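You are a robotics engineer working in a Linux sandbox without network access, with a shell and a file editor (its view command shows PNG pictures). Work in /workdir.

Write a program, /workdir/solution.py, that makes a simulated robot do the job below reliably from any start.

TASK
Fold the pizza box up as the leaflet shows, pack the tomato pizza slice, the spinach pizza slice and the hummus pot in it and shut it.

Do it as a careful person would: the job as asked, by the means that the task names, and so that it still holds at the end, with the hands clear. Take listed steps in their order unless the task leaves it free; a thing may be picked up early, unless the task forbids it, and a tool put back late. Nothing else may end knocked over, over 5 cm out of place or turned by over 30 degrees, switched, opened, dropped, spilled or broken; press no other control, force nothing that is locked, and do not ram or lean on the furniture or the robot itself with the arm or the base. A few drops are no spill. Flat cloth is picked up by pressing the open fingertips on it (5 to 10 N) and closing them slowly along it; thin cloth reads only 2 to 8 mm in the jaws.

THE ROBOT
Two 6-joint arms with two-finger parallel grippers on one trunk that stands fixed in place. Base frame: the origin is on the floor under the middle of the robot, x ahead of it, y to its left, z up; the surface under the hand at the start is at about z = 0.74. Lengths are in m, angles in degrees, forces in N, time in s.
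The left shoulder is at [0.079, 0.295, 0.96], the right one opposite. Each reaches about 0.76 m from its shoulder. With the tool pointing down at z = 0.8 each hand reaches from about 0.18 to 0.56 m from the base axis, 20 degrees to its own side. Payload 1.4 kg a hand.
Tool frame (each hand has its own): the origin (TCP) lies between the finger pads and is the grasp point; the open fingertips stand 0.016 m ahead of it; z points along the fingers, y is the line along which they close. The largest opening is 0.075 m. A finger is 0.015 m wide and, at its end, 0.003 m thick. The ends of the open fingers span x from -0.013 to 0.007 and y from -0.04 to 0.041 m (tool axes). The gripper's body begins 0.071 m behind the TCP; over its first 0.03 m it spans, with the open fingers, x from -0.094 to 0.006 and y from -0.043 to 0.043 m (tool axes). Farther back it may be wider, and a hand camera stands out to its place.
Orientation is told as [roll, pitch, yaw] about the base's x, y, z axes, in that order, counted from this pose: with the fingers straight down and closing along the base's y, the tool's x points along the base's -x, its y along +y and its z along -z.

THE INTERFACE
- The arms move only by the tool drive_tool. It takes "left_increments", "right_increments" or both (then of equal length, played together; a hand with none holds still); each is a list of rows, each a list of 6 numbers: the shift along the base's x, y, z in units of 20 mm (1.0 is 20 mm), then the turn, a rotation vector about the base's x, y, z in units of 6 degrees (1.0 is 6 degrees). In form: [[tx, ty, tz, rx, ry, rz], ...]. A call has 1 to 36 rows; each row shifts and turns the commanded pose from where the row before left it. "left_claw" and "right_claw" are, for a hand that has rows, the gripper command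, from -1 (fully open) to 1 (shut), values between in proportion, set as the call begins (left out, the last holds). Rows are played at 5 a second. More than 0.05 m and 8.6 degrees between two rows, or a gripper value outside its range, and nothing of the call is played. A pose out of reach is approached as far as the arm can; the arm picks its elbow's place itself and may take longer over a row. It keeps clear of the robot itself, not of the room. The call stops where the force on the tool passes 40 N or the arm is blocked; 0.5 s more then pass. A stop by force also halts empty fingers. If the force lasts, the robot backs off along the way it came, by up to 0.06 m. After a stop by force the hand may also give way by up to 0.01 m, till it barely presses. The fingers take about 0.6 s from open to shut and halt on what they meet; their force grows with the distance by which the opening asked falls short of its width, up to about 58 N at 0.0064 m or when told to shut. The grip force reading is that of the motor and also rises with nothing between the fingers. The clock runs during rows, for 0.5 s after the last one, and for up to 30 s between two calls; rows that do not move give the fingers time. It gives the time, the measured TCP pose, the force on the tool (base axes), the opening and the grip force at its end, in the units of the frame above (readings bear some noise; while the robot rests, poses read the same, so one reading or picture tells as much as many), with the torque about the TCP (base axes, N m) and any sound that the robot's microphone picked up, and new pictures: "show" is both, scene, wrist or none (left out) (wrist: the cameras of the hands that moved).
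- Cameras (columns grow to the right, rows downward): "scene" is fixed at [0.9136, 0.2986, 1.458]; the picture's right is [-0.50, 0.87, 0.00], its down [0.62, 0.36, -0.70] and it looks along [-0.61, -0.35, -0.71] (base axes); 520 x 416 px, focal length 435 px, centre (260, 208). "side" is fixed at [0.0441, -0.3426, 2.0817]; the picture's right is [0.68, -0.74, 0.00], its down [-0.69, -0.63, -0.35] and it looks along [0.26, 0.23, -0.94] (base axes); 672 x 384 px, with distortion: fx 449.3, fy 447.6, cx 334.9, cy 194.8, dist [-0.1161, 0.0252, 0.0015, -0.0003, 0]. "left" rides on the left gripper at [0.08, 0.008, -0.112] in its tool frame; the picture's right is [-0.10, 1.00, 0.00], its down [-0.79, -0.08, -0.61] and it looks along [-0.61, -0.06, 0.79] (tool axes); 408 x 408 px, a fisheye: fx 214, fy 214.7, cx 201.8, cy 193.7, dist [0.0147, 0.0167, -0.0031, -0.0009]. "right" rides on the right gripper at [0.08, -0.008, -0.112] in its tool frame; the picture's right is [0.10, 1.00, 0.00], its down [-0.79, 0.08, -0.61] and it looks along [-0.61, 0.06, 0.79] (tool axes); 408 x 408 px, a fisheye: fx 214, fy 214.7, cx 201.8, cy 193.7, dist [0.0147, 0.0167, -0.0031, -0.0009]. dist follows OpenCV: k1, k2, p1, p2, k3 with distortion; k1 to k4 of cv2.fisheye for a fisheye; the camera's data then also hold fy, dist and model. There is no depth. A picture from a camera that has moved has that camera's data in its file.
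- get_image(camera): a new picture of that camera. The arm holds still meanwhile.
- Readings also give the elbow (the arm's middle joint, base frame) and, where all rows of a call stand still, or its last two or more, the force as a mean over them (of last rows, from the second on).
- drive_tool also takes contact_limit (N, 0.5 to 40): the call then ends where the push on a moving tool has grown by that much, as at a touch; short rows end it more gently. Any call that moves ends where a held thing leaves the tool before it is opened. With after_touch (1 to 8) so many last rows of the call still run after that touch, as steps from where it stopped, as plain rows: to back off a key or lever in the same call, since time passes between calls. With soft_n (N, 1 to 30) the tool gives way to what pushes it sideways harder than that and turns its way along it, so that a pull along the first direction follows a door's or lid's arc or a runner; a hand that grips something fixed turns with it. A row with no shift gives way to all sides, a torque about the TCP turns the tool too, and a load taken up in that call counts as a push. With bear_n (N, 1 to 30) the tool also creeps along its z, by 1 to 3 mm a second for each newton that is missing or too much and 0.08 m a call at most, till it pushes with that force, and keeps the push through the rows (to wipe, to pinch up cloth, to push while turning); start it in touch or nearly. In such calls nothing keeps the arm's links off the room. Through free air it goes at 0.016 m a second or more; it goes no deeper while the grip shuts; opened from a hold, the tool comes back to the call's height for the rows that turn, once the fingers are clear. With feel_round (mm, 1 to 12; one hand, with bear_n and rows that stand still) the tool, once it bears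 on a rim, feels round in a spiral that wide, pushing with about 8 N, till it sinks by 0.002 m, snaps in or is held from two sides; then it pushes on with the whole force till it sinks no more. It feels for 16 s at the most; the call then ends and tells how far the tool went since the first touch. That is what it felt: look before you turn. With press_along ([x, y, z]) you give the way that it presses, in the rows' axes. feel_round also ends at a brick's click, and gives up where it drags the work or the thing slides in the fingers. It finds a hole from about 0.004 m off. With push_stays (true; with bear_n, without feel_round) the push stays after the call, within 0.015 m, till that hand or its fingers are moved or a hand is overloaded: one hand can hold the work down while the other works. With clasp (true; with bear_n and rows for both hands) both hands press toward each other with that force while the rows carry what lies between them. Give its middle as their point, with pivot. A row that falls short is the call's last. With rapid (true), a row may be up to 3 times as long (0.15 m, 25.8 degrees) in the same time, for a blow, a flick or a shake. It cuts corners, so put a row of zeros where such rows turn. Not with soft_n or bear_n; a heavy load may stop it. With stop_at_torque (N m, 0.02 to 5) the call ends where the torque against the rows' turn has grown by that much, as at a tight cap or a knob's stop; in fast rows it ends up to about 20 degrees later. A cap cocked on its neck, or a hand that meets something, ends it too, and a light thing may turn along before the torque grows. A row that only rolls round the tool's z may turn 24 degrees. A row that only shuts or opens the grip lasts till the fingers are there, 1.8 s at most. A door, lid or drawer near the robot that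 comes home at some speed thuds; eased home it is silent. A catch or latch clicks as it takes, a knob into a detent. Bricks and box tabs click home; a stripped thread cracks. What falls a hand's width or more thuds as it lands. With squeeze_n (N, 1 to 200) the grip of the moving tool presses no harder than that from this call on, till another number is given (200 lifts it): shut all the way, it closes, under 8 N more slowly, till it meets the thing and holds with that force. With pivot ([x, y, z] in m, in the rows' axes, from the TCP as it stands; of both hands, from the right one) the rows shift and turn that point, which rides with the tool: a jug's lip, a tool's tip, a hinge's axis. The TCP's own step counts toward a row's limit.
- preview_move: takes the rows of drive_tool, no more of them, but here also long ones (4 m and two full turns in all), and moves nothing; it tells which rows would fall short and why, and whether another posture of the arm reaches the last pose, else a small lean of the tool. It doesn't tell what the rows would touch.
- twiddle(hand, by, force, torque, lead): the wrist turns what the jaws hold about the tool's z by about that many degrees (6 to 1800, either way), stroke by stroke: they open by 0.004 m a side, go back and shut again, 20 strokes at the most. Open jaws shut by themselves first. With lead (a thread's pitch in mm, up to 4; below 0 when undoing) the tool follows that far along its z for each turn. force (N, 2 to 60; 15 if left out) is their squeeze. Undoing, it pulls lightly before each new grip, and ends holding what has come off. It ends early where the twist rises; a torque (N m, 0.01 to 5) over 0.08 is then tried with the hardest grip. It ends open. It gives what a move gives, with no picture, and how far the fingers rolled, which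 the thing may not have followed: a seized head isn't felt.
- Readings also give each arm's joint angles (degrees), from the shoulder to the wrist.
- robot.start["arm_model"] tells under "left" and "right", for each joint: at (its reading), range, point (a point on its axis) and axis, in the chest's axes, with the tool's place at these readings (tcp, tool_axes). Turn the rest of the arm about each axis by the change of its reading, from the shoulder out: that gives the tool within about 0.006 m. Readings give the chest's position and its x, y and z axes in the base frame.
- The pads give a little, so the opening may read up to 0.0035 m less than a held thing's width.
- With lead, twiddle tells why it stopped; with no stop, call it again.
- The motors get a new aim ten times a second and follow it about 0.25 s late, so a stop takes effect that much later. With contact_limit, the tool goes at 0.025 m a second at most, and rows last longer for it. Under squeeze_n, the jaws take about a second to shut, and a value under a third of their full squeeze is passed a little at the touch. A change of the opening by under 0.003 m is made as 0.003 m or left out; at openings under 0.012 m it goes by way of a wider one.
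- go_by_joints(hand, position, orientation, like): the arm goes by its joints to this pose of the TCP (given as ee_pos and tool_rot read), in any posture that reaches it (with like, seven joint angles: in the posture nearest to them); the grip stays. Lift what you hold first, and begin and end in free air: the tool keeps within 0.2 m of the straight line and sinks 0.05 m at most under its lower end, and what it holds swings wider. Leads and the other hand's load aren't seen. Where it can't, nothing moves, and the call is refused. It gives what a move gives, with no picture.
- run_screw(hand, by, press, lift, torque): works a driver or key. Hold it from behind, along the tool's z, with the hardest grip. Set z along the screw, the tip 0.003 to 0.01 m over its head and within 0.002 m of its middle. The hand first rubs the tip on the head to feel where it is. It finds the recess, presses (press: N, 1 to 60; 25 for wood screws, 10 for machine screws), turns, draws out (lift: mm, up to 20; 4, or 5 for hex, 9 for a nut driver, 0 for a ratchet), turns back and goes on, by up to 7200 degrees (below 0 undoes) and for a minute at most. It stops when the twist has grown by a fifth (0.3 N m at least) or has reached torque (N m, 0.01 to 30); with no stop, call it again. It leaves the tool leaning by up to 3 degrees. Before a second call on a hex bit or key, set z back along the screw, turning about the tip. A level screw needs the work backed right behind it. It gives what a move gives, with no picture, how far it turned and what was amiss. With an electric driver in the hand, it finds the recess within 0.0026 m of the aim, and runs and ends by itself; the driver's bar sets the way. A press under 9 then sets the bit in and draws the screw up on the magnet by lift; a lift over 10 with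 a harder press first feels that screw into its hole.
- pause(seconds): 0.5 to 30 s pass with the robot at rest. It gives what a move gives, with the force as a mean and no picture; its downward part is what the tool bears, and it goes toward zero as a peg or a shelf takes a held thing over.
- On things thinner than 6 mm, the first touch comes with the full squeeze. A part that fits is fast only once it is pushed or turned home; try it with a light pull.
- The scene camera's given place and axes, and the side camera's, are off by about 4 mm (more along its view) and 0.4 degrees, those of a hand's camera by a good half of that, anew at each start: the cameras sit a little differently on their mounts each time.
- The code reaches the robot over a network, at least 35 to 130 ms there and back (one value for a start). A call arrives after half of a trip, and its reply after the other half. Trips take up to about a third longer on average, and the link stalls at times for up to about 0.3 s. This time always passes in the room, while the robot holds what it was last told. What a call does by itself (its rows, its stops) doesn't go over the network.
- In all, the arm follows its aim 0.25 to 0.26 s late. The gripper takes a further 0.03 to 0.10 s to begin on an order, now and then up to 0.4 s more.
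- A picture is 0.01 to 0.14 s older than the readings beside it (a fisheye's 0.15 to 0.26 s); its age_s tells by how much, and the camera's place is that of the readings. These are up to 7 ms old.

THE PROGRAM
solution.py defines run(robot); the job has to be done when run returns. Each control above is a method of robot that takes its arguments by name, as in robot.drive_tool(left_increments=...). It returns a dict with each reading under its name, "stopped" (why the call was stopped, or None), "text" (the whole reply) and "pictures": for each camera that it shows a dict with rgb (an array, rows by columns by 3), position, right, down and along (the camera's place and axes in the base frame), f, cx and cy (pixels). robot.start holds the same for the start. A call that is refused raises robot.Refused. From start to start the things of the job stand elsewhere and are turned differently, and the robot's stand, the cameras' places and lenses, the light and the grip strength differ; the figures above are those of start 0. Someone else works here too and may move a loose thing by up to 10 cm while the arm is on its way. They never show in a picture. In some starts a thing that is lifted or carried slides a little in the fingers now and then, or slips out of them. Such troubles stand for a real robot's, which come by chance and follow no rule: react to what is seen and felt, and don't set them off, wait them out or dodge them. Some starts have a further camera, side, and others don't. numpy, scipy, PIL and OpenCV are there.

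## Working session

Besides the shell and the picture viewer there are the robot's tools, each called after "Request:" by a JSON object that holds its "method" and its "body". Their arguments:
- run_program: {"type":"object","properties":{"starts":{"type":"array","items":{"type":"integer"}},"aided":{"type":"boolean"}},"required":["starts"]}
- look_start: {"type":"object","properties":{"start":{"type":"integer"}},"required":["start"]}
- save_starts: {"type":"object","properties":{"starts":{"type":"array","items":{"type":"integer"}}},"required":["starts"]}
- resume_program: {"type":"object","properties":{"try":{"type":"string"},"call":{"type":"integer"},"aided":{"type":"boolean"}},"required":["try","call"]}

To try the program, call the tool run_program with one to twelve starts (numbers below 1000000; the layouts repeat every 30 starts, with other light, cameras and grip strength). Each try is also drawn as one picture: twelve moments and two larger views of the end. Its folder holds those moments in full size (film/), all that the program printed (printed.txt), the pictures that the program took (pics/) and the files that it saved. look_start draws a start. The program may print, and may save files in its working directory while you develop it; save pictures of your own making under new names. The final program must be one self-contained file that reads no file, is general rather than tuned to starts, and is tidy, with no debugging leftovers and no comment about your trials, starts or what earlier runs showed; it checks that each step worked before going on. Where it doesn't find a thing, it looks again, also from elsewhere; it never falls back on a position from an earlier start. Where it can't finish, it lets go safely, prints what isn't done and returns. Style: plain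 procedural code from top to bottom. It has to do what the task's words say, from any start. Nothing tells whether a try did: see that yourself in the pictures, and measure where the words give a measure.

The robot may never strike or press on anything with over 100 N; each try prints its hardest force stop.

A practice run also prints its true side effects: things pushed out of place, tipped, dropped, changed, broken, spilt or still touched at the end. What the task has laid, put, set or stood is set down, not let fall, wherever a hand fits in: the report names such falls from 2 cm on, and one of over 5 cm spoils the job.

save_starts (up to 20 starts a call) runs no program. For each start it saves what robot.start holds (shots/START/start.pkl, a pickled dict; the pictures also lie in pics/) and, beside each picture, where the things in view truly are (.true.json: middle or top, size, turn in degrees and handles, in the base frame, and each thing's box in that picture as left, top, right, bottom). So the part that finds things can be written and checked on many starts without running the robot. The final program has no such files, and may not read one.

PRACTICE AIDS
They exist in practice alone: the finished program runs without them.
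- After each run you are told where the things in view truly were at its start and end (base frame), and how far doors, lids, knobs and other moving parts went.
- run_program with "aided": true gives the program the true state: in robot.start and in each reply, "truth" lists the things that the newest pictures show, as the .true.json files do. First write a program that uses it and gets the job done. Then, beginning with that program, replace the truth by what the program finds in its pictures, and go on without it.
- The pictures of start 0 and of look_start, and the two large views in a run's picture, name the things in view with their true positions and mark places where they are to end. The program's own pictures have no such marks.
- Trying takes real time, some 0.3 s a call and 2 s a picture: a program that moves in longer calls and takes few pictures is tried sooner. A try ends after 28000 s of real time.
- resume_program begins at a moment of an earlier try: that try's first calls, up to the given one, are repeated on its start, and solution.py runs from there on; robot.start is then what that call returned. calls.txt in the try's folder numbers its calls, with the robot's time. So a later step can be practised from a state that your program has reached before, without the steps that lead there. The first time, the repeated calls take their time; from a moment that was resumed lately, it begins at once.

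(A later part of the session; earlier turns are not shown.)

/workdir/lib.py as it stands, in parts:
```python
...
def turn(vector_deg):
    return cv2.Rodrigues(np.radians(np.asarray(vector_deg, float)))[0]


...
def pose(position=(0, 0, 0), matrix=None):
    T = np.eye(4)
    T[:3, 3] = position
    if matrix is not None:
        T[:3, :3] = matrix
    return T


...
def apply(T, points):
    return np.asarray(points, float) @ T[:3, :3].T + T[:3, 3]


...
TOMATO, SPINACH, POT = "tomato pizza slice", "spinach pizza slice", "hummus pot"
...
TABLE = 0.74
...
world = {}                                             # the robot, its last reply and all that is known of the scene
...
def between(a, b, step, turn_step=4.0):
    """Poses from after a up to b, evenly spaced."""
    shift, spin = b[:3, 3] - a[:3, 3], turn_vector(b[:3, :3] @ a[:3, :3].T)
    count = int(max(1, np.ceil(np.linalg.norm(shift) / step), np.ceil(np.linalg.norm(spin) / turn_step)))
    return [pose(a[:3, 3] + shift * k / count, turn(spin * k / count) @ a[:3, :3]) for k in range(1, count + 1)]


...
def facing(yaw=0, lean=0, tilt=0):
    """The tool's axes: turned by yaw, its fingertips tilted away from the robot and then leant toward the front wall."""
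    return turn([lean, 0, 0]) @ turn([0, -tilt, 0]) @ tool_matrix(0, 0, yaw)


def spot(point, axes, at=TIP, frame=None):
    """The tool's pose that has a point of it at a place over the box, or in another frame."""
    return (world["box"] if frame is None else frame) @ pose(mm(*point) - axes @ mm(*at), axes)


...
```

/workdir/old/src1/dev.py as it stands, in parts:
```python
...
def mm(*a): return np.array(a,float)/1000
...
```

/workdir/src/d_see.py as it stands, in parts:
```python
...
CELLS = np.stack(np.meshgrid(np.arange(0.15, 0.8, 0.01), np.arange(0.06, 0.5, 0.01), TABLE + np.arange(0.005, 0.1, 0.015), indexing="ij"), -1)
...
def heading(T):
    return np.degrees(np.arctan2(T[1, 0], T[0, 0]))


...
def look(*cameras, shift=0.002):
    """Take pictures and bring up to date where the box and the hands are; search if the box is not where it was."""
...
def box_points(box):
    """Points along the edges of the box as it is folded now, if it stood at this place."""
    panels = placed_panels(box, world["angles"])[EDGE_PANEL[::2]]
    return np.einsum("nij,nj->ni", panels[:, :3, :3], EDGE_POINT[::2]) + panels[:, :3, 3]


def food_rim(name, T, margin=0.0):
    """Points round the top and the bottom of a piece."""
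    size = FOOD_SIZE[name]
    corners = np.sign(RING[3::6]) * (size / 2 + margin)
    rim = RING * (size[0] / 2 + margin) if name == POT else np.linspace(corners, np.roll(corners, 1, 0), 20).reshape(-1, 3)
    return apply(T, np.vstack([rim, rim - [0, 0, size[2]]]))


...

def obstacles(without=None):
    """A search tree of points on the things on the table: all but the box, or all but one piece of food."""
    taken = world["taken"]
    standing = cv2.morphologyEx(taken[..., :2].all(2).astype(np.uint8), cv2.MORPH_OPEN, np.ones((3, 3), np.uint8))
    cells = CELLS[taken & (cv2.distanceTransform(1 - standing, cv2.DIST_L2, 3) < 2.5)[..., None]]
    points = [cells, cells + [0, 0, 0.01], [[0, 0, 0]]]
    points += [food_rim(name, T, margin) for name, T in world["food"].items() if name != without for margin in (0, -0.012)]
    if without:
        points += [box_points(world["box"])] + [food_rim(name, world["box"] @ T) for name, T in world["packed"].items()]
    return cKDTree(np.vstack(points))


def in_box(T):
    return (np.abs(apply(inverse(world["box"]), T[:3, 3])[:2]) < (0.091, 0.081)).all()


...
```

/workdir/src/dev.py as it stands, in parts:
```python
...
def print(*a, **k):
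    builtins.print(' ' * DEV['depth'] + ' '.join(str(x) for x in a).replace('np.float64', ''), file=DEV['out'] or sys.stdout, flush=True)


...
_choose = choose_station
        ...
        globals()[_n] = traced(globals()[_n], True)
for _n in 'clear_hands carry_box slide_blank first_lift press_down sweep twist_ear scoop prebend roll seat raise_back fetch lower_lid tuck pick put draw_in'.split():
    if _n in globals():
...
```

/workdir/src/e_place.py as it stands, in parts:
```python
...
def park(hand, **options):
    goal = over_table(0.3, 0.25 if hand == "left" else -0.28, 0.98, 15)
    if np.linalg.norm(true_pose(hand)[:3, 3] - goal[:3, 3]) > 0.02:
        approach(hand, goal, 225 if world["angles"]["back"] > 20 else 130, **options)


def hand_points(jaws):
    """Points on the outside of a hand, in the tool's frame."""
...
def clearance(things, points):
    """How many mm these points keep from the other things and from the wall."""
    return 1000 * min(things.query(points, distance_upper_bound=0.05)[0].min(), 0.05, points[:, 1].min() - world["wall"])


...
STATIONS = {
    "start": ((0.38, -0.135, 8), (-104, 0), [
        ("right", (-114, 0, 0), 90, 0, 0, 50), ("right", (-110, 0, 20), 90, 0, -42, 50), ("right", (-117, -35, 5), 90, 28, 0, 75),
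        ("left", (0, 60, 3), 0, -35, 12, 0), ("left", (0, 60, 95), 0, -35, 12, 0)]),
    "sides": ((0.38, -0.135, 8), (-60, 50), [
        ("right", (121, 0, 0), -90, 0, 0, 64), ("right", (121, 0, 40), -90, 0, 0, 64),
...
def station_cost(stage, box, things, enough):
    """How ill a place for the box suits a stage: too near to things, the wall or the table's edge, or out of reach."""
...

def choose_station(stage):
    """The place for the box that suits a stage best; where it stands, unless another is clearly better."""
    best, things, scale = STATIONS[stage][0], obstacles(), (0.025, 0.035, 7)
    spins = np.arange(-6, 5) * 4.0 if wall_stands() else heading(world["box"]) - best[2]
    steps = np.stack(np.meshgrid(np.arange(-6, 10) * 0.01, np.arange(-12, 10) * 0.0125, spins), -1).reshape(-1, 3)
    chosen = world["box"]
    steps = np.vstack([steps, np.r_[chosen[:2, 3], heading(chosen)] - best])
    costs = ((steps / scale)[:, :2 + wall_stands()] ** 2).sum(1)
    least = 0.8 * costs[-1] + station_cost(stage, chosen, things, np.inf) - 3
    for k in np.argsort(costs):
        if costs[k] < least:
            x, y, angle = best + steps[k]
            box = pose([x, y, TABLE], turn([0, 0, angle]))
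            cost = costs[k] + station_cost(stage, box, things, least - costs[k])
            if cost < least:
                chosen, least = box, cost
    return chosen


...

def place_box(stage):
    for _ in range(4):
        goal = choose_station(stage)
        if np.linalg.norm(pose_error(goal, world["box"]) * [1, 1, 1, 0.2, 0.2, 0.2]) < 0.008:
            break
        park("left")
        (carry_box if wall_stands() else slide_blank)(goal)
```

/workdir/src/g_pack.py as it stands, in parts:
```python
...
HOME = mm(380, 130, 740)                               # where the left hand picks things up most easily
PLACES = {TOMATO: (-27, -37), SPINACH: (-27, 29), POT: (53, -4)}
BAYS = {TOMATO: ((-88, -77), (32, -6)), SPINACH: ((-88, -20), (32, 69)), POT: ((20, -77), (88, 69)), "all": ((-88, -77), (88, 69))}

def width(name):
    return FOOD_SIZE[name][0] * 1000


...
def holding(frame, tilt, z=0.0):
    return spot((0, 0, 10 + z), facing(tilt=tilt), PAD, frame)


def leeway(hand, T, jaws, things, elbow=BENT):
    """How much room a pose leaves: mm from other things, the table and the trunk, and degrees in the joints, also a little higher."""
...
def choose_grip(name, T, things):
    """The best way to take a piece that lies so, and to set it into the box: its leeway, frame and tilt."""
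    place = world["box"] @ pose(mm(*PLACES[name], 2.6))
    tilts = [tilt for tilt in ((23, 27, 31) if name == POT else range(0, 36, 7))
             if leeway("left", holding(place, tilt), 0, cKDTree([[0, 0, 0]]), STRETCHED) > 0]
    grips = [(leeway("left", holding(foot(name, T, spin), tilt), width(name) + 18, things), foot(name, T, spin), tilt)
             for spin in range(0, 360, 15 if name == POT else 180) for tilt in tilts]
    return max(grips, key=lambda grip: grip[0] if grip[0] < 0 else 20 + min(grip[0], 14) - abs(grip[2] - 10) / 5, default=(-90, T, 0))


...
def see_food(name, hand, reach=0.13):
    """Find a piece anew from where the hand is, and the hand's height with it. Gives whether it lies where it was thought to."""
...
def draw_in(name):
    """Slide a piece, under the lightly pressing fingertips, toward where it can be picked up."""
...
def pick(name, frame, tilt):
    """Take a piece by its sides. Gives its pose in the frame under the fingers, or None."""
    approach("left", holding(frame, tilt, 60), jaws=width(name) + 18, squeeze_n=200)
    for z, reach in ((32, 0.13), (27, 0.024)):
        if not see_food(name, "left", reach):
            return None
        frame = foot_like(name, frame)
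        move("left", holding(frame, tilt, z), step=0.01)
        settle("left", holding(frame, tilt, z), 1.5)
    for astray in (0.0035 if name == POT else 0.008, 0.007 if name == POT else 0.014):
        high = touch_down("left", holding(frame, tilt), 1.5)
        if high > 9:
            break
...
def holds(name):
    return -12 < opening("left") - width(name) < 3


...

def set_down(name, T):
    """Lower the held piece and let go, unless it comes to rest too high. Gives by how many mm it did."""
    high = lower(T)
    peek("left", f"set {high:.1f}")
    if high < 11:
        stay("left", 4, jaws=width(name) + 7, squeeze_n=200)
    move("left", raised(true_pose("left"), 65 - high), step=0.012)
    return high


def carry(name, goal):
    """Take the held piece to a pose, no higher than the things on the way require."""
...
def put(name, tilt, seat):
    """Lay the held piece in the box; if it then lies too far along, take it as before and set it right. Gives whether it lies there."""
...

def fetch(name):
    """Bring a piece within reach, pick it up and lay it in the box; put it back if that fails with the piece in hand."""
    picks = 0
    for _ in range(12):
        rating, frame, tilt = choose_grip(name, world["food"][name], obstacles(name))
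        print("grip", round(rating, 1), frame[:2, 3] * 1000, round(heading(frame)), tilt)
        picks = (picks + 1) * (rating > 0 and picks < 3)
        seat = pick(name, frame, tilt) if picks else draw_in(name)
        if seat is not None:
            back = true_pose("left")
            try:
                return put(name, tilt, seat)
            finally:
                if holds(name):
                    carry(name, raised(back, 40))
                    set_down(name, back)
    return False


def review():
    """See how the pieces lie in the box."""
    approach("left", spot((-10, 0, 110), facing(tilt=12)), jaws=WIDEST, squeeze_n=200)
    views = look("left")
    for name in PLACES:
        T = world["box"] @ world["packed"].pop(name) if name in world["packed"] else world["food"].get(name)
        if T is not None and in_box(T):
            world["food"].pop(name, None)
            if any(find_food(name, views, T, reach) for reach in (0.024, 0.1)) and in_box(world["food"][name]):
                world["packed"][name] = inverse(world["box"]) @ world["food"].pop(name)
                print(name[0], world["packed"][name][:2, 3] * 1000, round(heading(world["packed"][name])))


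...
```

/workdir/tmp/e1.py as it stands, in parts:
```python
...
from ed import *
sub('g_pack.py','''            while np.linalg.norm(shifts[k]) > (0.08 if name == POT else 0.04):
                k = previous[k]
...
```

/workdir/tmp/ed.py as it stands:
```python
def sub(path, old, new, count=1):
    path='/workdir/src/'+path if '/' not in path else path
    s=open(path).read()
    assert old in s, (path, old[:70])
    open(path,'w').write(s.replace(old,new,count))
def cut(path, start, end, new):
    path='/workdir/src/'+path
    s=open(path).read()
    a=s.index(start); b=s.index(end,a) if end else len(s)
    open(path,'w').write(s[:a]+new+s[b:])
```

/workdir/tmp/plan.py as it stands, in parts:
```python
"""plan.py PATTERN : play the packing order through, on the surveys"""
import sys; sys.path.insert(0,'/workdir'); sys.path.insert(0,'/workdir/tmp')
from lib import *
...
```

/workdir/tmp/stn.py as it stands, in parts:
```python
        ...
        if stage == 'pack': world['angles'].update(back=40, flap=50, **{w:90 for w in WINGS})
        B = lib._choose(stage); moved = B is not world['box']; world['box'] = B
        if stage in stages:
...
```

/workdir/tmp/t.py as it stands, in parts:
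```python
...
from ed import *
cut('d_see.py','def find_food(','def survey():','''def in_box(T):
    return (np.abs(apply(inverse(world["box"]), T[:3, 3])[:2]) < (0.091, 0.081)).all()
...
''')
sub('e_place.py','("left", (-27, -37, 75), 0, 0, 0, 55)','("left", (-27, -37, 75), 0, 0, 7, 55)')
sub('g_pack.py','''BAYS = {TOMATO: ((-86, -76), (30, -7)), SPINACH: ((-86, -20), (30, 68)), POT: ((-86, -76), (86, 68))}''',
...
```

```bash
cd /workdir; python3 - <<'EOF'
import sys; sys.path.insert(0,'/workdir/tmp')
from ed import *
cut('d_see.py','''def obstacles(without=None):''','''def in_box(T):''','''def other_things():
    """Points on what stands on the table beside the box and the food."""
    taken = world["taken"]
    standing = cv2.morphologyEx(taken[..., :2].all(2).astype(np.uint8), cv2.MORPH_OPEN, np.ones((3, 3), np.uint8))
    cells = CELLS[taken & (cv2.distanceTransform(1 - standing, cv2.DIST_L2, 3) < 2.5)[..., None]]
    return np.vstack([cells, cells + [0, 0, 0.01], [0, 0, 0]])


def obstacles(without=None):
    """A search tree of points on the things on the table: all but the box, or all but one piece of food."""
    points = [other_things()]
    points += [food_rim(name, T, margin) for name, T in world["food"].items() if name != without for margin in (0, -0.012)]
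    if without:
        points += [box_points(world["box"])] + [food_rim(name, world["box"] @ T) for name, T in world["packed"].items()]
    return cKDTree(np.vstack(points))


''')
sub('e_place.py','''def choose_station(stage):
    """The place for the box that suits a stage best; where it stands, unless another is clearly better."""
    best, things, scale = STATIONS[stage][0], obstacles(), (0.025, 0.035, 7)''','''def room_needed(stage, box):
    """A search tree of the points that the box and the hands take up at a stage."""
    hands = [apply(spot(point, facing(*axes), frame=box), hand_points(jaws)) for _, point, *axes, jaws in STATIONS[stage][2]]
    return cKDTree(np.vstack([box_points(T) for T in between(world["box"], box, 0.015, 5)] + hands))


def choose_station(stage, things):
    """The place for the box that suits a stage best, and its cost; where it stands, unless another is clearly better."""
    best, scale = STATIONS[stage][0], (0.025, 0.035, 7)''')
sub('e_place.py','''                chosen, least = box, cost
    return chosen
''','''                chosen, least = box, cost
    return chosen, least
''')
sub('e_place.py','''        goal = choose_station(stage)
''','''        goal, cost = choose_station(stage, obstacles())
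        if cost > 40 and make_room(stage, cost):
            continue
''')
sub('e_place.py','''def place_box(stage):
    for _ in range(4):''','''def place_box(stage):
    for _ in range(5):''')
sub('g_pack.py','''    place = world["box"] @ pose(mm(*PLACES[name], 2.6))
''','''    place = world["box"] @ pose(mm(*PLACES[name], 2.6)) if world["angles"]["back"] > 20 else pose(HOME)
''')
sub('g_pack.py','''    for z, reach in ((32, 0.13), (27, 0.024)):
''','''    if in_box(frame):
        look("left")
    for z, reach in ((32, 0.024 if in_box(frame) else 0.13), (27, 0.024)):
''')
sub('g_pack.py','''def set_down(name, T):
    """Lower the held piece and let go, unless it comes to rest too high. Gives by how many mm it did."""''','''def set_down(name, T, most=11):
    """Lower the held piece and let go, unless it comes to rest too many mm too high. Gives by how many it did."""''')
sub('g_pack.py','''    if high < 11:
        stay''','''    if high < most:
        stay''')
cut('g_pack.py','''def fetch(name):''','''def review():''','''def take(name):
    """Bring a piece within reach and pick it up. Gives the hand's tilt and the piece's pose under the fingers, or None."""
    picks = 0
    for _ in range(12):
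        rating, frame, tilt = choose_grip(name, world["food"][name], obstacles(name))
        print("grip", round(rating, 1), frame[:2, 3] * 1000, round(heading(frame)), tilt)
        picks = (picks + 1) * (rating > 0 and picks < 3)
        seat = pick(name, frame, tilt) if picks else draw_in(name)
        if seat is not None:
            return tilt, seat
    return None


def lay_aside(name, tilt, seat, needed):
    """Lay the held piece on the table, clear of all things and of the room that is needed."""
    def rating(frame):
        rim = food_rim(name, frame @ seat)[::2]
        room = min(clearance(things, rim), clearance(needed, rim), 1000 * (rim[:, 0].min() - world["near edge"]) + 10, 20)
        if room > 5:
            room = min(room, 8 + leeway("left", holding(frame, tilt), width(name) + 18, things))
        return room - 30 * np.linalg.norm(frame[:3, 3] - HOME)

    things = obstacles(name)
    places = product(world["near edge"] + np.arange(0.02, 0.32, 0.015), np.arange(0.05, 0.4, 0.02), range(-90, 91, 30))
    frame = max((pose([x, y, TABLE], turn([0, 0, spin])) for x, y, spin in places), key=rating)
    print("aside", frame[:2, 3] * 1000, round(heading(frame)), round(rating(frame), 1))
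    carry(name, holding(frame, tilt, 40))
    set_down(name, holding(frame, tilt), np.inf)
    world["food"][name] = frame @ seat
    see_food(name, "left")


def make_room(stage, cost):
    """Lay aside the food that keeps the box from a much better place for a stage. Gives whether there was any."""
    box, least = choose_station(stage, cKDTree(other_things()))
    needed = room_needed(stage, box)
    names = [name for name, T in world["food"].items() if least < cost - 40 and clearance(needed, food_rim(name, T)) < 10]
    for name in names:
        park("right")
        held = take(name)
        if held:
            lay_aside(name, *held, needed)
    return bool(names)


def fetch(name):
    """Pick a piece up and lay it in the box, or else back on the table. Gives whether it lies in the box."""
    held = take(name)
    try:
        return bool(held) and put(name, *held)
    finally:
        if held and holds(name):
            lay_aside(name, *held, room_needed("pack", world["box"]))


''')
sub('g_pack.py','''BAYS = {TOMATO: ((-88, -77), (32, -6)), SPINACH: ((-88, -20), (32, 69))''','''BAYS = {TOMATO: ((-88, -77), (33, -2)), SPINACH: ((-88, -20), (33, 69))''')
sub('dev.py','''def choose_station(stage):
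    B = _choose(stage)
    if B is not world['box']:
        print(f"station {stage} {B[0, 3]:.3f} {B[1, 3]:.3f} {heading(B):.0f} cost {station_cost(stage, B, obstacles(), np.inf):.0f}, here {station_cost(stage, world['box'], obstacles(), np.inf):.0f}")
    return B''','''def choose_station(stage, things):
    B, cost = _choose(stage, things)
    if B is not world['box']:
        print(f"station {stage} {B[0, 3]:.3f} {B[1, 3]:.3f} {heading(B):.0f} cost {cost:.0f}, here {station_cost(stage, world['box'], things, np.inf):.0f}")
    return B, cost''')
sub('dev.py',"pick put draw_in'","pick put draw_in lay_aside'")
EOF
sed -i 's/B = lib._choose(stage);/B = lib._choose(stage, obstacles())[0];/' tmp/stn.py; grep -n "choose" tmp/plan.py | head -3; ./build.py - < tmp/all.txt
```

```text
14:    world['box']=quiet(choose_station,'lid')[0]
15:    world['box']=quiet(choose_station,'pack')[0]
22:            things=obstacles(name); g=choose_grip(name,world['food'][name],things)
2367 lines
```

Request:
{"method": "run_program", "body": {"starts": [19,6,7,20,24,18,23,16,0,1,2,3], "aided": true}}

```text
start 19: the program ran to its end; ended at 2366 s after 1292 calls; force stops 0; side effects: none; picture: runs/114_start19/film.png
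truly, at the start (base frame, m): pizza box middle [0.503, -0.166, 0.741], turned 180.0 degrees; tomato pizza slice middle [0.398, 0.042, 0.748], turned 162.0 degrees; pizza box inside top [0.503, -0.168, 0.743], turned 180.0 degrees; spinach pizza slice middle [0.504, 0.083, 0.748], turned -33.0 degrees; hummus pot middle [0.64, 0.05, 0.75], turned 13.0 degrees; pan support middle [0.509, 0.194, 0.781], turned 90.0 degrees; small enamel disc middle [0.398, 0.29, 0.747], turned -90.0 degrees; pizza box right front ear middle [0.388, -0.058, 0.741], turned to -0.0 degrees (shut 90.0, open 0.0); pizza box right side middle [0.387, -0.165, 0.741], turned to 0.0 degrees (shut 90.0, open 0.0); pan support middle [0.553, 0.194, 0.781], turned 90.0 degrees; pizza box inner wall middle [0.504, -0.005, 0.741], turned to 0.0 degrees (shut 90.0, open 0.0); pizza box right back ear middle [0.387, -0.271, 0.741], turned to 0.0 degrees (shut 90.0, open 0.0); pizza box wall top middle [0.504, -0.032, 0.741], turned to -0.0 degrees (shut 90.0, open 0.0); small flame crown middle [0.398, 0.362, 0.75], turned -90.0 degrees; pizza box front wall middle [0.504, -0.06, 0.741], turned to -0.0 degrees (shut 90.0, open 0.0); pan support middle [0.597, 0.194, 0.781], turned 90.0 degrees
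truly, at the end (base frame, m): pizza box inside top [0.415, -0.05, 0.743], turned -176.0 degrees; small enamel disc middle [0.398, 0.29, 0.747], turned -90.0 degrees; small flame crown middle [0.398, 0.362, 0.75], turned -90.0 degrees; pan support middle [0.509, 0.194, 0.781], turned 90.0 degrees; pizza box back wall middle [0.42, -0.131, 0.766], turned to 87.6 degrees (shut 90.0, open 0.0); pizza box wall top middle [0.41, 0.03, 0.79], turned to 93.6 degrees (shut 90.0, open 0.0); pan support middle [0.553, 0.194, 0.781], turned 90.0 degrees; pizza box right lid wing middle [0.327, -0.058, 0.768], turned to 87.9 degrees (shut 90.0, open 0.0); pizza box front wall middle [0.41, 0.034, 0.766], turned to 89.4 degrees (shut 90.0, open 0.0); enamel ring middle [0.508, 0.327, 0.747], turned -90.0 degrees; pizza box right side middle [0.323, -0.054, 0.766], turned to 89.7 degrees (shut 90.0, open 0.0); pizza box inner wall middle [0.41, 0.026, 0.766], turned to 85.7 degrees (shut 90.0, open 0.0); pizza box lid middle [0.415, -0.055, 0.787], turned to 94.9 degrees (shut 90.0, open 0.0); pizza box lid flap middle [0.41, 0.022, 0.764], turned to 84.7 degrees (shut 90.0, open 0.0); pan support middle [0.597, 0.194, 0.781], turned 90.0 degrees; drying block middle [0.575, 0.208, 0.752], turned -90.0 degrees
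truly, parts that move: pizza box right front ear turns from 90 (shut) to 0 (open) degrees: -0 at the start, -43.7 to 157.1 on the way, 89.6 at the end; pizza box right side turns from 90 (shut) to 0 (open) degrees: 0 at the start, 0 to 150.7 on the way, 89.7 at the end; pizza box inner wall turns from 90 (shut) to 0 (open) degrees: 0 at the start, -0.1 to 109.8 on the way, 85.7 at the end; pizza box right back ear turns from 90 (shut) to 0 (open) degrees: 0 at the start, -43.6 to 160.9 on the way, 89.4 at the end; pizza box wall top turns from 90 (shut) to 0 (open) degrees: -0 at the start, -4.3 to 97 on the way, 93.6 at the end; pizza box front wall turns from 90 (shut) to 0 (open) degrees: -0 at the start, -6.3 to 90.9 on the way, 89.4 at the end; pizza box right lid wing turns from 90 (shut) to 0 (open) degrees: 0 at the start, 0 to 159.6 on the way, 87.9 at the end; pizza box back wall turns from 90 (shut) to 0 (open) degrees: -0 at the start, -2 to 90.5 on the way, 87.6 at the end

start 6: the program ran to its end; ended at 1550 s after 772 calls; force stops 0; side effects: none; picture: runs/114_start6/film.png
truly, at the start (base frame, m): pizza box middle [0.467, -0.195, 0.741], turned 163.0 degrees; tomato pizza slice middle [0.413, 0.104, 0.748], turned 150.0 degrees; pizza box inside top [0.466, -0.196, 0.743], turned 163.0 degrees; spinach pizza slice middle [0.582, 0.051, 0.748], turned -97.0 degrees; hummus pot middle [0.722, 0.125, 0.75], turned -52.0 degrees; pizza box right side middle [0.356, -0.16, 0.741], turned to 0.0 degrees (shut 90.0, open 0.0); pizza box right back ear middle [0.325, -0.262, 0.741], turned to 0.0 degrees (shut 90.0, open 0.0); pizza box right front ear middle [0.388, -0.058, 0.741], turned to -0.0 degrees (shut 90.0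, open 0.0); pizza box back wall middle [0.435, -0.296, 0.741], turned to -0.0 degrees (shut 90.0, open 0.0); pizza box front wall middle [0.498, -0.093, 0.741], turned to -0.0 degrees (shut 90.0, open 0.0); pan support middle [0.509, 0.194, 0.781], turned 90.0 degrees; pizza box wall top middle [0.506, -0.067, 0.741], turned to -0.0 degrees (shut 90.0, open 0.0); pizza box right lid wing middle [0.303, -0.365, 0.741], turned to 0.0 degrees (shut 90.0, open 0.0); small enamel disc middle [0.398, 0.29, 0.747], turned -90.0 degrees; pizza box inner wall middle [0.514, -0.04, 0.741], turned to -0.0 degrees (shut 90.0, open 0.0); pizza box lid middle [0.405, -0.393, 0.741], turned to -0.0 degrees (shut 90.0, open 0.0)
truly, at the end (base frame, m): pizza box middle [0.411, -0.032, 0.741], turned -173.0 degrees; small enamel disc middle [0.398, 0.29, 0.747], turned -90.0 degrees; small flame crown middle [0.398, 0.362, 0.75], turned -90.0 degrees; pan support middle [0.509, 0.194, 0.781], turned 90.0 degrees; pizza box wall top middle [0.402, 0.046, 0.79], turned to 91.8 degrees (shut 90.0, open 0.0); pizza box back wall middle [0.421, -0.115, 0.766], turned to 87.6 degrees (shut 90.0, open 0.0); pizza box front wall middle [0.402, 0.049, 0.766], turned to 89.4 degrees (shut 90.0, open 0.0); pizza box inner wall middle [0.402, 0.042, 0.766], turned to 87.4 degrees (shut 90.0, open 0.0); pan support middle [0.553, 0.194, 0.781], turned 90.0 degrees; pizza box lid flap middle [0.403, 0.037, 0.764], turned to 85.0 degrees (shut 90.0, open 0.0); pizza box right lid wing middle [0.327, -0.047, 0.769], turned to 93.5 degrees (shut 90.0, open 0.0); enamel ring middle [0.508, 0.327, 0.747], turned -90.0 degrees; pizza box right side middle [0.32, -0.043, 0.766], turned to 89.6 degrees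 (shut 90.0, open 0.0); pizza box lid middle [0.412, -0.039, 0.788], turned to 94.6 degrees (shut 90.0, open 0.0); pan support middle [0.597, 0.194, 0.781], turned 90.0 degrees; drying block middle [0.575, 0.208, 0.752], turned -90.0 degrees
truly, parts that move: pizza box right side turns from 90 (shut) to 0 (open) degrees: 0 at the start, 0 to 147.4 on the way, 89.6 at the end; pizza box right back ear turns from 90 (shut) to 0 (open) degrees: 0 at the start, -29.5 to 159.5 on the way, 89.4 at the end; pizza box right front ear turns from 90 (shut) to 0 (open) degrees: -0 at the start, -29.5 to 160.6 on the way, 89.6 at the end; pizza box back wall turns from 90 (shut) to 0 (open) degrees: -0 at the start, -1.2 to 90.5 on the way, 87.6 at the end; pizza box front wall turns from 90 (shut) to 0 (open) degrees: -0 at the start, -3.4 to 90.9 on the way, 89.4 at the end; pizza box wall top turns from 90 (shut) to 0 (open) degrees: -0 at the start, -4.2 to 100.6 on the way, 91.8 at the end; pizza box right lid wing turns from 90 (shut) to 0 (open) degrees: 0 at the start, 0 to 167.5 on the way, 93.5 at the end; pizza box inner wall turns from 90 (shut) to 0 (open) degrees: -0 at the start, -0.1 to 110 on the way, 87.4 at the end

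start 7: the program ran to its end; ended at 2285 s after 1252 calls; force stops 1, the hardest at 40 N; side effects: none; picture: runs/114_start7/film.png
truly, at the start (base frame, m): pizza box middle [0.459, -0.171, 0.741], turned 160.0 degrees; tomato pizza slice middle [0.36, 0.145, 0.748], turned -29.0 degrees; pizza box inside top [0.458, -0.173, 0.743], turned 160.0 degrees; spinach pizza slice middle [0.687, 0.049, 0.748], turned 29.0 degrees; hummus pot middle [0.591, 0.056, 0.75], turned -96.0 degrees; burner body middle [0.513, 0.48, 0.788], turned -90.0 degrees; pizza box right side middle [0.349, -0.132, 0.741], turned to 0.0 degrees (shut 90.0, open 0.0); small flame crown middle [0.348, 0.312, 0.75], turned -90.0 degrees; pizza box right back ear middle [0.314, -0.232, 0.741], turned to 0.0 degrees (shut 90.0, open 0.0); pizza box right front ear middle [0.385, -0.031, 0.741], turned to -0.0 degrees (shut 90.0, open 0.0); enamel ring middle [0.458, 0.277, 0.747], turned -90.0 degrees; pizza box back wall middle [0.423, -0.271, 0.741], turned to -0.0 degrees (shut 90.0, open 0.0); small enamel disc middle [0.348, 0.24, 0.747], turned -90.0 degrees; pizza box right lid wing middle [0.288, -0.334, 0.741], turned to 0.0 degrees (shut 90.0, open 0.0); pizza box front wall middle [0.494, -0.071, 0.741], turned to -0.0 degrees (shut 90.0, open 0.0); pizza box wall top middle [0.504, -0.045, 0.741], turned to -0.0 degrees (shut 90.0, open 0.0)
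truly, at the end (base frame, m): pizza box middle [0.364, -0.031, 0.741], turned -175.0 degrees; small enamel disc middle [0.348, 0.24, 0.747], turned -90.0 degrees; small flame crown middle [0.348, 0.312, 0.75], turned -90.0 degrees; pan support middle [0.459, 0.145, 0.781], turned 89.0 degrees; pizza box wall top middle [0.357, 0.047, 0.791], turned to 81.6 degrees (shut 90.0, open 0.0); enamel ring middle [0.458, 0.277, 0.747], turned -90.0 degrees; pan support middle [0.503, 0.144, 0.781], turned 90.0 degrees; pizza box back wall middle [0.372, -0.113, 0.766], turned to 87.4 degrees (shut 90.0, open 0.0); pizza box front wall middle [0.357, 0.051, 0.766], turned to 89.5 degrees (shut 90.0, open 0.0); pizza box inner wall middle [0.358, 0.044, 0.767], turned to 97.5 degrees (shut 90.0, open 0.0); pizza box lid flap middle [0.358, 0.039, 0.772], turned to 87.5 degrees (shut 90.0, open 0.0); pan support middle [0.547, 0.144, 0.781], turned 90.0 degrees; pizza box lid middle [0.365, -0.038, 0.791], turned to 92.0 degrees (shut 90.0, open 0.0); pizza box right lid wing middle [0.279, -0.042, 0.772], turned to 92.1 degrees (shut 90.0, open 0.0); pizza box right side middle [0.273, -0.039, 0.766], turned to 89.7 degrees (shut 90.0, open 0.0); drying block middle [0.525, 0.158, 0.752], turned -90.0 degrees
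truly, parts that move: pizza box right side turns from 90 (shut) to 0 (open) degrees: 0 at the start, 0 to 158.3 on the way, 89.7 at the end; pizza box right back ear turns from 90 (shut) to 0 (open) degrees: 0 at the start, -69.4 to 161.7 on the way, 89.4 at the end; pizza box right front ear turns from 90 (shut) to 0 (open) degrees: -0 at the start, -69.5 to 159 on the way, 89.6 at the end; pizza box back wall turns from 90 (shut) to 0 (open) degrees: -0 at the start, -1.2 to 90.5 on the way, 87.4 at the end; pizza box right lid wing turns from 90 (shut) to 0 (open) degrees: 0 at the start, 0 to 164.7 on the way, 92.1 at the end; pizza box front wall turns from 90 (shut) to 0 (open) degrees: -0 at the start, -4.2 to 90.6 on the way, 89.5 at the end; pizza box wall top turns from 90 (shut) to 0 (open) degrees: -0 at the start, -4.3 to 96.6 on the way, 81.6 at the end; pizza box lid turns from 90 (shut) to 0 (open) degrees: 0 at the start, -0.3 to 94.9 on the way, 92 at the end

start 20: the program ran to its end; ended at 1586 s after 830 calls; force stops 0; side effects: none; picture: runs/114_start20/film.png
truly, at the start (base frame, m): pizza box middle [0.453, -0.101, 0.741], turned -173.0 degrees; tomato pizza slice middle [0.373, 0.178, 0.748], turned -4.0 degrees; pizza box inside top [0.453, -0.103, 0.743], turned -173.0 degrees; spinach pizza slice middle [0.525, 0.131, 0.748], turned -103.0 degrees; hummus pot middle [0.601, 0.21, 0.75], turned -94.0 degrees; pizza box right side middle [0.338, -0.116, 0.741], turned to 0.0 degrees (shut 90.0, open 0.0); pizza box right front ear middle [0.324, -0.009, 0.741], turned to -0.0 degrees (shut 90.0, open 0.0); pan support middle [0.459, 0.294, 0.781], turned 90.0 degrees; pizza box right back ear middle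 [0.351, -0.221, 0.741], turned to 0.0 degrees (shut 90.0, open 0.0); pizza box front wall middle [0.44, 0.004, 0.741], turned to -0.0 degrees (shut 90.0, open 0.0); pan support middle [0.503, 0.294, 0.781], turned 90.0 degrees; pizza box wall top middle [0.436, 0.032, 0.741], turned to -0.0 degrees (shut 90.0, open 0.0); pizza box inner wall middle [0.433, 0.059, 0.741], turned to 0.0 degrees (shut 90.0, open 0.0); pizza box back wall middle [0.466, -0.207, 0.741], turned to -0.0 degrees (shut 90.0, open 0.0); small enamel disc middle [0.348, 0.39, 0.747], turned -90.0 degrees; pan support middle [0.547, 0.294, 0.781], turned 90.0 degrees
truly, at the end (base frame, m): pizza box middle [0.373, -0.05, 0.741], turned -174.0 degrees; pizza box inside top [0.374, -0.052, 0.743], turned -174.0 degrees; pan support middle [0.459, 0.294, 0.78], turned 90.0 degrees; small enamel disc middle [0.348, 0.39, 0.747], turned -90.0 degrees; pizza box back wall middle [0.382, -0.133, 0.766], turned to 87.7 degrees (shut 90.0, open 0.0); pan support middle [0.503, 0.294, 0.78], turned 90.0 degrees; pizza box wall top middle [0.365, 0.028, 0.79], turned to 93.5 degrees (shut 90.0, open 0.0); pizza box right lid wing middle [0.288, -0.064, 0.768], turned to 91.8 degrees (shut 90.0, open 0.0); pizza box front wall middle [0.365, 0.031, 0.766], turned to 89.4 degrees (shut 90.0, open 0.0); pizza box lid middle [0.374, -0.057, 0.787], turned to 94.6 degrees (shut 90.0, open 0.0); pizza box right side middle [0.282, -0.06, 0.766], turned to 89.6 degrees (shut 90.0, open 0.0); pizza box inner wall middle [0.366, 0.024, 0.766], turned to 85.7 degrees (shut 90.0, open 0.0); pan support middle [0.547, 0.294, 0.78], turned 90.0 degrees; pizza box lid flap middle [0.366, 0.019, 0.764], turned to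 85.1 degrees (shut 90.0, open 0.0); small flame crown middle [0.348, 0.462, 0.75], turned -90.0 degrees; drying block middle [0.525, 0.309, 0.752], turned -90.0 degrees
truly, parts that move: pizza box right side turns from 90 (shut) to 0 (open) degrees: 0 at the start, 0 to 156.8 on the way, 89.6 at the end; pizza box right front ear turns from 90 (shut) to 0 (open) degrees: -0 at the start, -63.8 to 161.2 on the way, 89.6 at the end; pizza box right back ear turns from 90 (shut) to 0 (open) degrees: 0 at the start, -63.8 to 159.9 on the way, 89.4 at the end; pizza box front wall turns from 90 (shut) to 0 (open) degrees: -0 at the start, -2.7 to 90.6 on the way, 89.4 at the end; pizza box wall top turns from 90 (shut) to 0 (open) degrees: -0 at the start, -4.2 to 98.1 on the way, 93.5 at the end; pizza box inner wall turns from 90 (shut) to 0 (open) degrees: 0 at the start, 0 to 109.5 on the way, 85.7 at the end; pizza box back wall turns from 90 (shut) to 0 (open) degrees: -0 at the start, -1.2 to 90.5 on the way, 87.7 at the end; pizza box right lid wing turns from 90 (shut) to 0 (open) degrees: 0 at the start, 0 to 167.9 on the way, 91.8 at the end

start 24: the program ran to its end; ended at 1209 s after 743 calls; force stops 0; side effects: none; picture: runs/114_start24/film.png
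truly, at the start (base frame, m): pizza box middle [0.509, -0.148, 0.741], turned 153.0 degrees; tomato pizza slice middle [0.4, 0.105, 0.748], turned 125.0 degrees; pizza box inside top [0.509, -0.149, 0.743], turned 153.0 degrees; spinach pizza slice middle [0.59, 0.11, 0.748], turned -100.0 degrees; hummus pot middle [0.741, 0.125, 0.75], turned 15.0 degrees; pan support middle [0.509, 0.194, 0.781], turned 90.0 degrees; small enamel disc middle [0.398, 0.29, 0.747], turned -90.0 degrees; pizza box right back ear middle [0.358, -0.19, 0.741], turned to 0.0 degrees (shut 90.0, open 0.0); pan support middle [0.553, 0.194, 0.781], turned 90.0 degrees; pizza box right side middle [0.406, -0.095, 0.741], turned to 0.0 degrees (shut 90.0, open 0.0); pizza box right front ear middle [0.454, 0.001, 0.741], turned to -0.0 degrees (shut 90.0, open 0.0); pizza box right lid wing middle [0.32, -0.288, 0.741], turned to 0.0 degrees (shut 90.0, open 0.0); small flame crown middle [0.398, 0.362, 0.75], turned -90.0 degrees; pan support middle [0.597, 0.194, 0.781], turned 90.0 degrees; drying block middle [0.575, 0.208, 0.752], turned -90.0 degrees; enamel ring middle [0.508, 0.327, 0.747], turned -90.0 degrees
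truly, at the end (base frame, m): pizza box middle [0.364, -0.162, 0.741], turned -175.0 degrees; tomato pizza slice middle [0.367, 0.177, 0.748], turned 1.0 degrees; pizza box inside top [0.364, -0.164, 0.743], turned -175.0 degrees; spinach pizza slice middle [0.59, 0.11, 0.748], turned -100.0 degrees; hummus pot middle [0.741, 0.125, 0.75], turned 15.0 degrees; pizza box right back ear middle [0.271, -0.275, 0.766], turned to -25.1 degrees (shut 90.0, open 0.0); pizza box right side middle [0.273, -0.171, 0.766], turned to 89.7 degrees (shut 90.0, open 0.0); pizza box back wall middle [0.374, -0.268, 0.742], turned to 0.0 degrees (shut 90.0, open 0.0); pizza box right lid wing middle [0.278, -0.382, 0.742], turned to -0.0 degrees (shut 90.0, open 0.0); small enamel disc middle [0.398, 0.29, 0.747], turned -90.0 degrees; pizza box lid middle [0.383, -0.369, 0.742], turned to -0.0 degrees (shut 90.0, open 0.0); small flame crown middle [0.398, 0.362, 0.75], turned -90.0 degrees; pizza box right front ear middle [0.251, -0.068, 0.766], turned to -24.8 degrees (shut 90.0, open 0.0); pizza box left back ear middle [0.482, -0.258, 0.759], turned to -1.1 degrees (shut 90.0, open 0.0); pan support middle [0.509, 0.194, 0.781], turned 90.0 degrees; pizza box left side middle [0.472, -0.152, 0.759], turned to 46.6 degrees (shut 90.0, open 0.0)
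truly, parts that move: pizza box right back ear turns from 90 (shut) to 0 (open) degrees: 0 at the start, -55.1 to 0.2 on the way, -25.1 at the end; pizza box right side turns from 90 (shut) to 0 (open) degrees: 0 at the start, 0 to 154.1 on the way, 89.7 at the end; pizza box right front ear turns from 90 (shut) to 0 (open) degrees: -0 at the start, -55.2 to -0 on the way, -24.8 at the end; pizza box right lid wing turns from 90 (shut) to 0 (open) degrees: 0 at the start, 0 to 0 on the way, -0 at the end; pizza box lid turns from 90 (shut) to 0 (open) degrees: 0 at the start, -0.1 to 0.2 on the way, -0 at the end; pizza box lid flap turns from 90 (shut) to 0 (open) degrees: 0 at the start, 0 to 0.4 on the way, 0.4 at the end; pizza box back wall turns from 90 (shut) to 0 (open) degrees: -0 at the start, -0.2 to 1 on the way, 0 at the end; pizza box left lid wing turns from 90 (shut) to 0 (open) degrees: 0 at the start, 0 to 0.5 on the way, 0.5 at the end

start 18: the program ran to its end; ended at 2086 s after 1115 calls; force stops 0; side effects: none; picture: runs/114_start18/film.png
truly, at the start (base frame, m): pizza box middle [0.464, -0.076, 0.741], turned 169.0 degrees; tomato pizza slice middle [0.352, 0.223, 0.748], turned 156.0 degrees; pizza box inside top [0.463, -0.078, 0.743], turned 169.0 degrees; spinach pizza slice middle [0.751, 0.155, 0.748], turned -111.0 degrees; hummus pot middle [0.64, 0.117, 0.75], turned -96.0 degrees; pan support middle [0.459, 0.244, 0.781], turned 90.0 degrees; pan support middle [0.503, 0.244, 0.781], turned 90.0 degrees; small enamel disc middle [0.348, 0.34, 0.747], turned -90.0 degrees; pizza box right front ear middle [0.371, 0.052, 0.741], turned to -0.0 degrees (shut 90.0, open 0.0); pan support middle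 [0.547, 0.244, 0.781], turned 90.0 degrees; drying block middle [0.525, 0.258, 0.752], turned -90.0 degrees; small flame crown middle [0.348, 0.412, 0.75], turned -90.0 degrees; enamel ring middle [0.458, 0.377, 0.747], turned -90.0 degrees; pizza box inner wall middle [0.496, 0.082, 0.741], turned to 0.0 degrees (shut 90.0, open 0.0); pizza box right side middle [0.35, -0.053, 0.741], turned to 0.0 degrees (shut 90.0, open 0.0); pizza box right back ear middle [0.329, -0.157, 0.741], turned to 0.0 degrees (shut 90.0, open 0.0)
truly, at the end (base frame, m): pizza box middle [0.386, -0.093, 0.741], turned -179.0 degrees; spinach pizza slice middle [0.36, -0.062, 0.751], turned -88.0 degrees; pan support middle [0.459, 0.244, 0.781], turned 90.0 degrees; pizza box right back ear middle [0.324, -0.172, 0.766], turned to 89.4 degrees (shut 90.0, open 0.0); small enamel disc middle [0.348, 0.34, 0.747], turned -90.0 degrees; pizza box back wall middle [0.388, -0.176, 0.766], turned to 86.8 degrees (shut 90.0, open 0.0); pizza box right lid wing middle [0.3, -0.097, 0.782], turned to 91.0 degrees (shut 90.0, open 0.0); pizza box lid middle [0.386, -0.101, 0.8], turned to 86.0 degrees (shut 90.0, open 0.0); pan support middle [0.503, 0.244, 0.78], turned 90.0 degrees; pizza box right side middle [0.294, -0.095, 0.766], turned to 89.5 degrees (shut 90.0, open 0.0); small flame crown middle [0.348, 0.412, 0.75], turned -90.0 degrees; enamel ring middle [0.458, 0.377, 0.747], turned -90.0 degrees; pan support middle [0.547, 0.244, 0.781], turned 90.0 degrees; drying block middle [0.525, 0.258, 0.752], turned -90.0 degrees; pizza box left lid wing middle [0.473, -0.093, 0.782], turned to 89.5 degrees (shut 90.0, open 0.0); pizza box wall top middle [0.384, -0.014, 0.79], turned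 to 91.6 degrees (shut 90.0, open 0.0)
truly, parts that move: pizza box right front ear turns from 90 (shut) to 0 (open) degrees: -0 at the start, -57.4 to 161.3 on the way, 89.6 at the end; pizza box inner wall turns from 90 (shut) to 0 (open) degrees: 0 at the start, 0 to 109.6 on the way, 87.5 at the end; pizza box right side turns from 90 (shut) to 0 (open) degrees: 0 at the start, 0 to 154.7 on the way, 89.5 at the end; pizza box right back ear turns from 90 (shut) to 0 (open) degrees: 0 at the start, -57.4 to 160.1 on the way, 89.4 at the end; pizza box right lid wing turns from 90 (shut) to 0 (open) degrees: 0 at the start, 0 to 164.7 on the way, 91 at the end; pizza box lid turns from 90 (shut) to 0 (open) degrees: 0 at the start, -0.3 to 88.4 on the way, 86 at the end; pizza box lid flap turns from 90 (shut) to 0 (open) degrees: 0 at the start, 0 to 113.3 on the way, 91.1 at the end; pizza box back wall turns from 90 (shut) to 0 (open) degrees: -0 at the start, -1.2 to 90.5 on the way, 86.8 at the end

start 23: the program ran to its end; ended at 1710 s after 832 calls; force stops 0; side effects: none; picture: runs/114_start23/film.png
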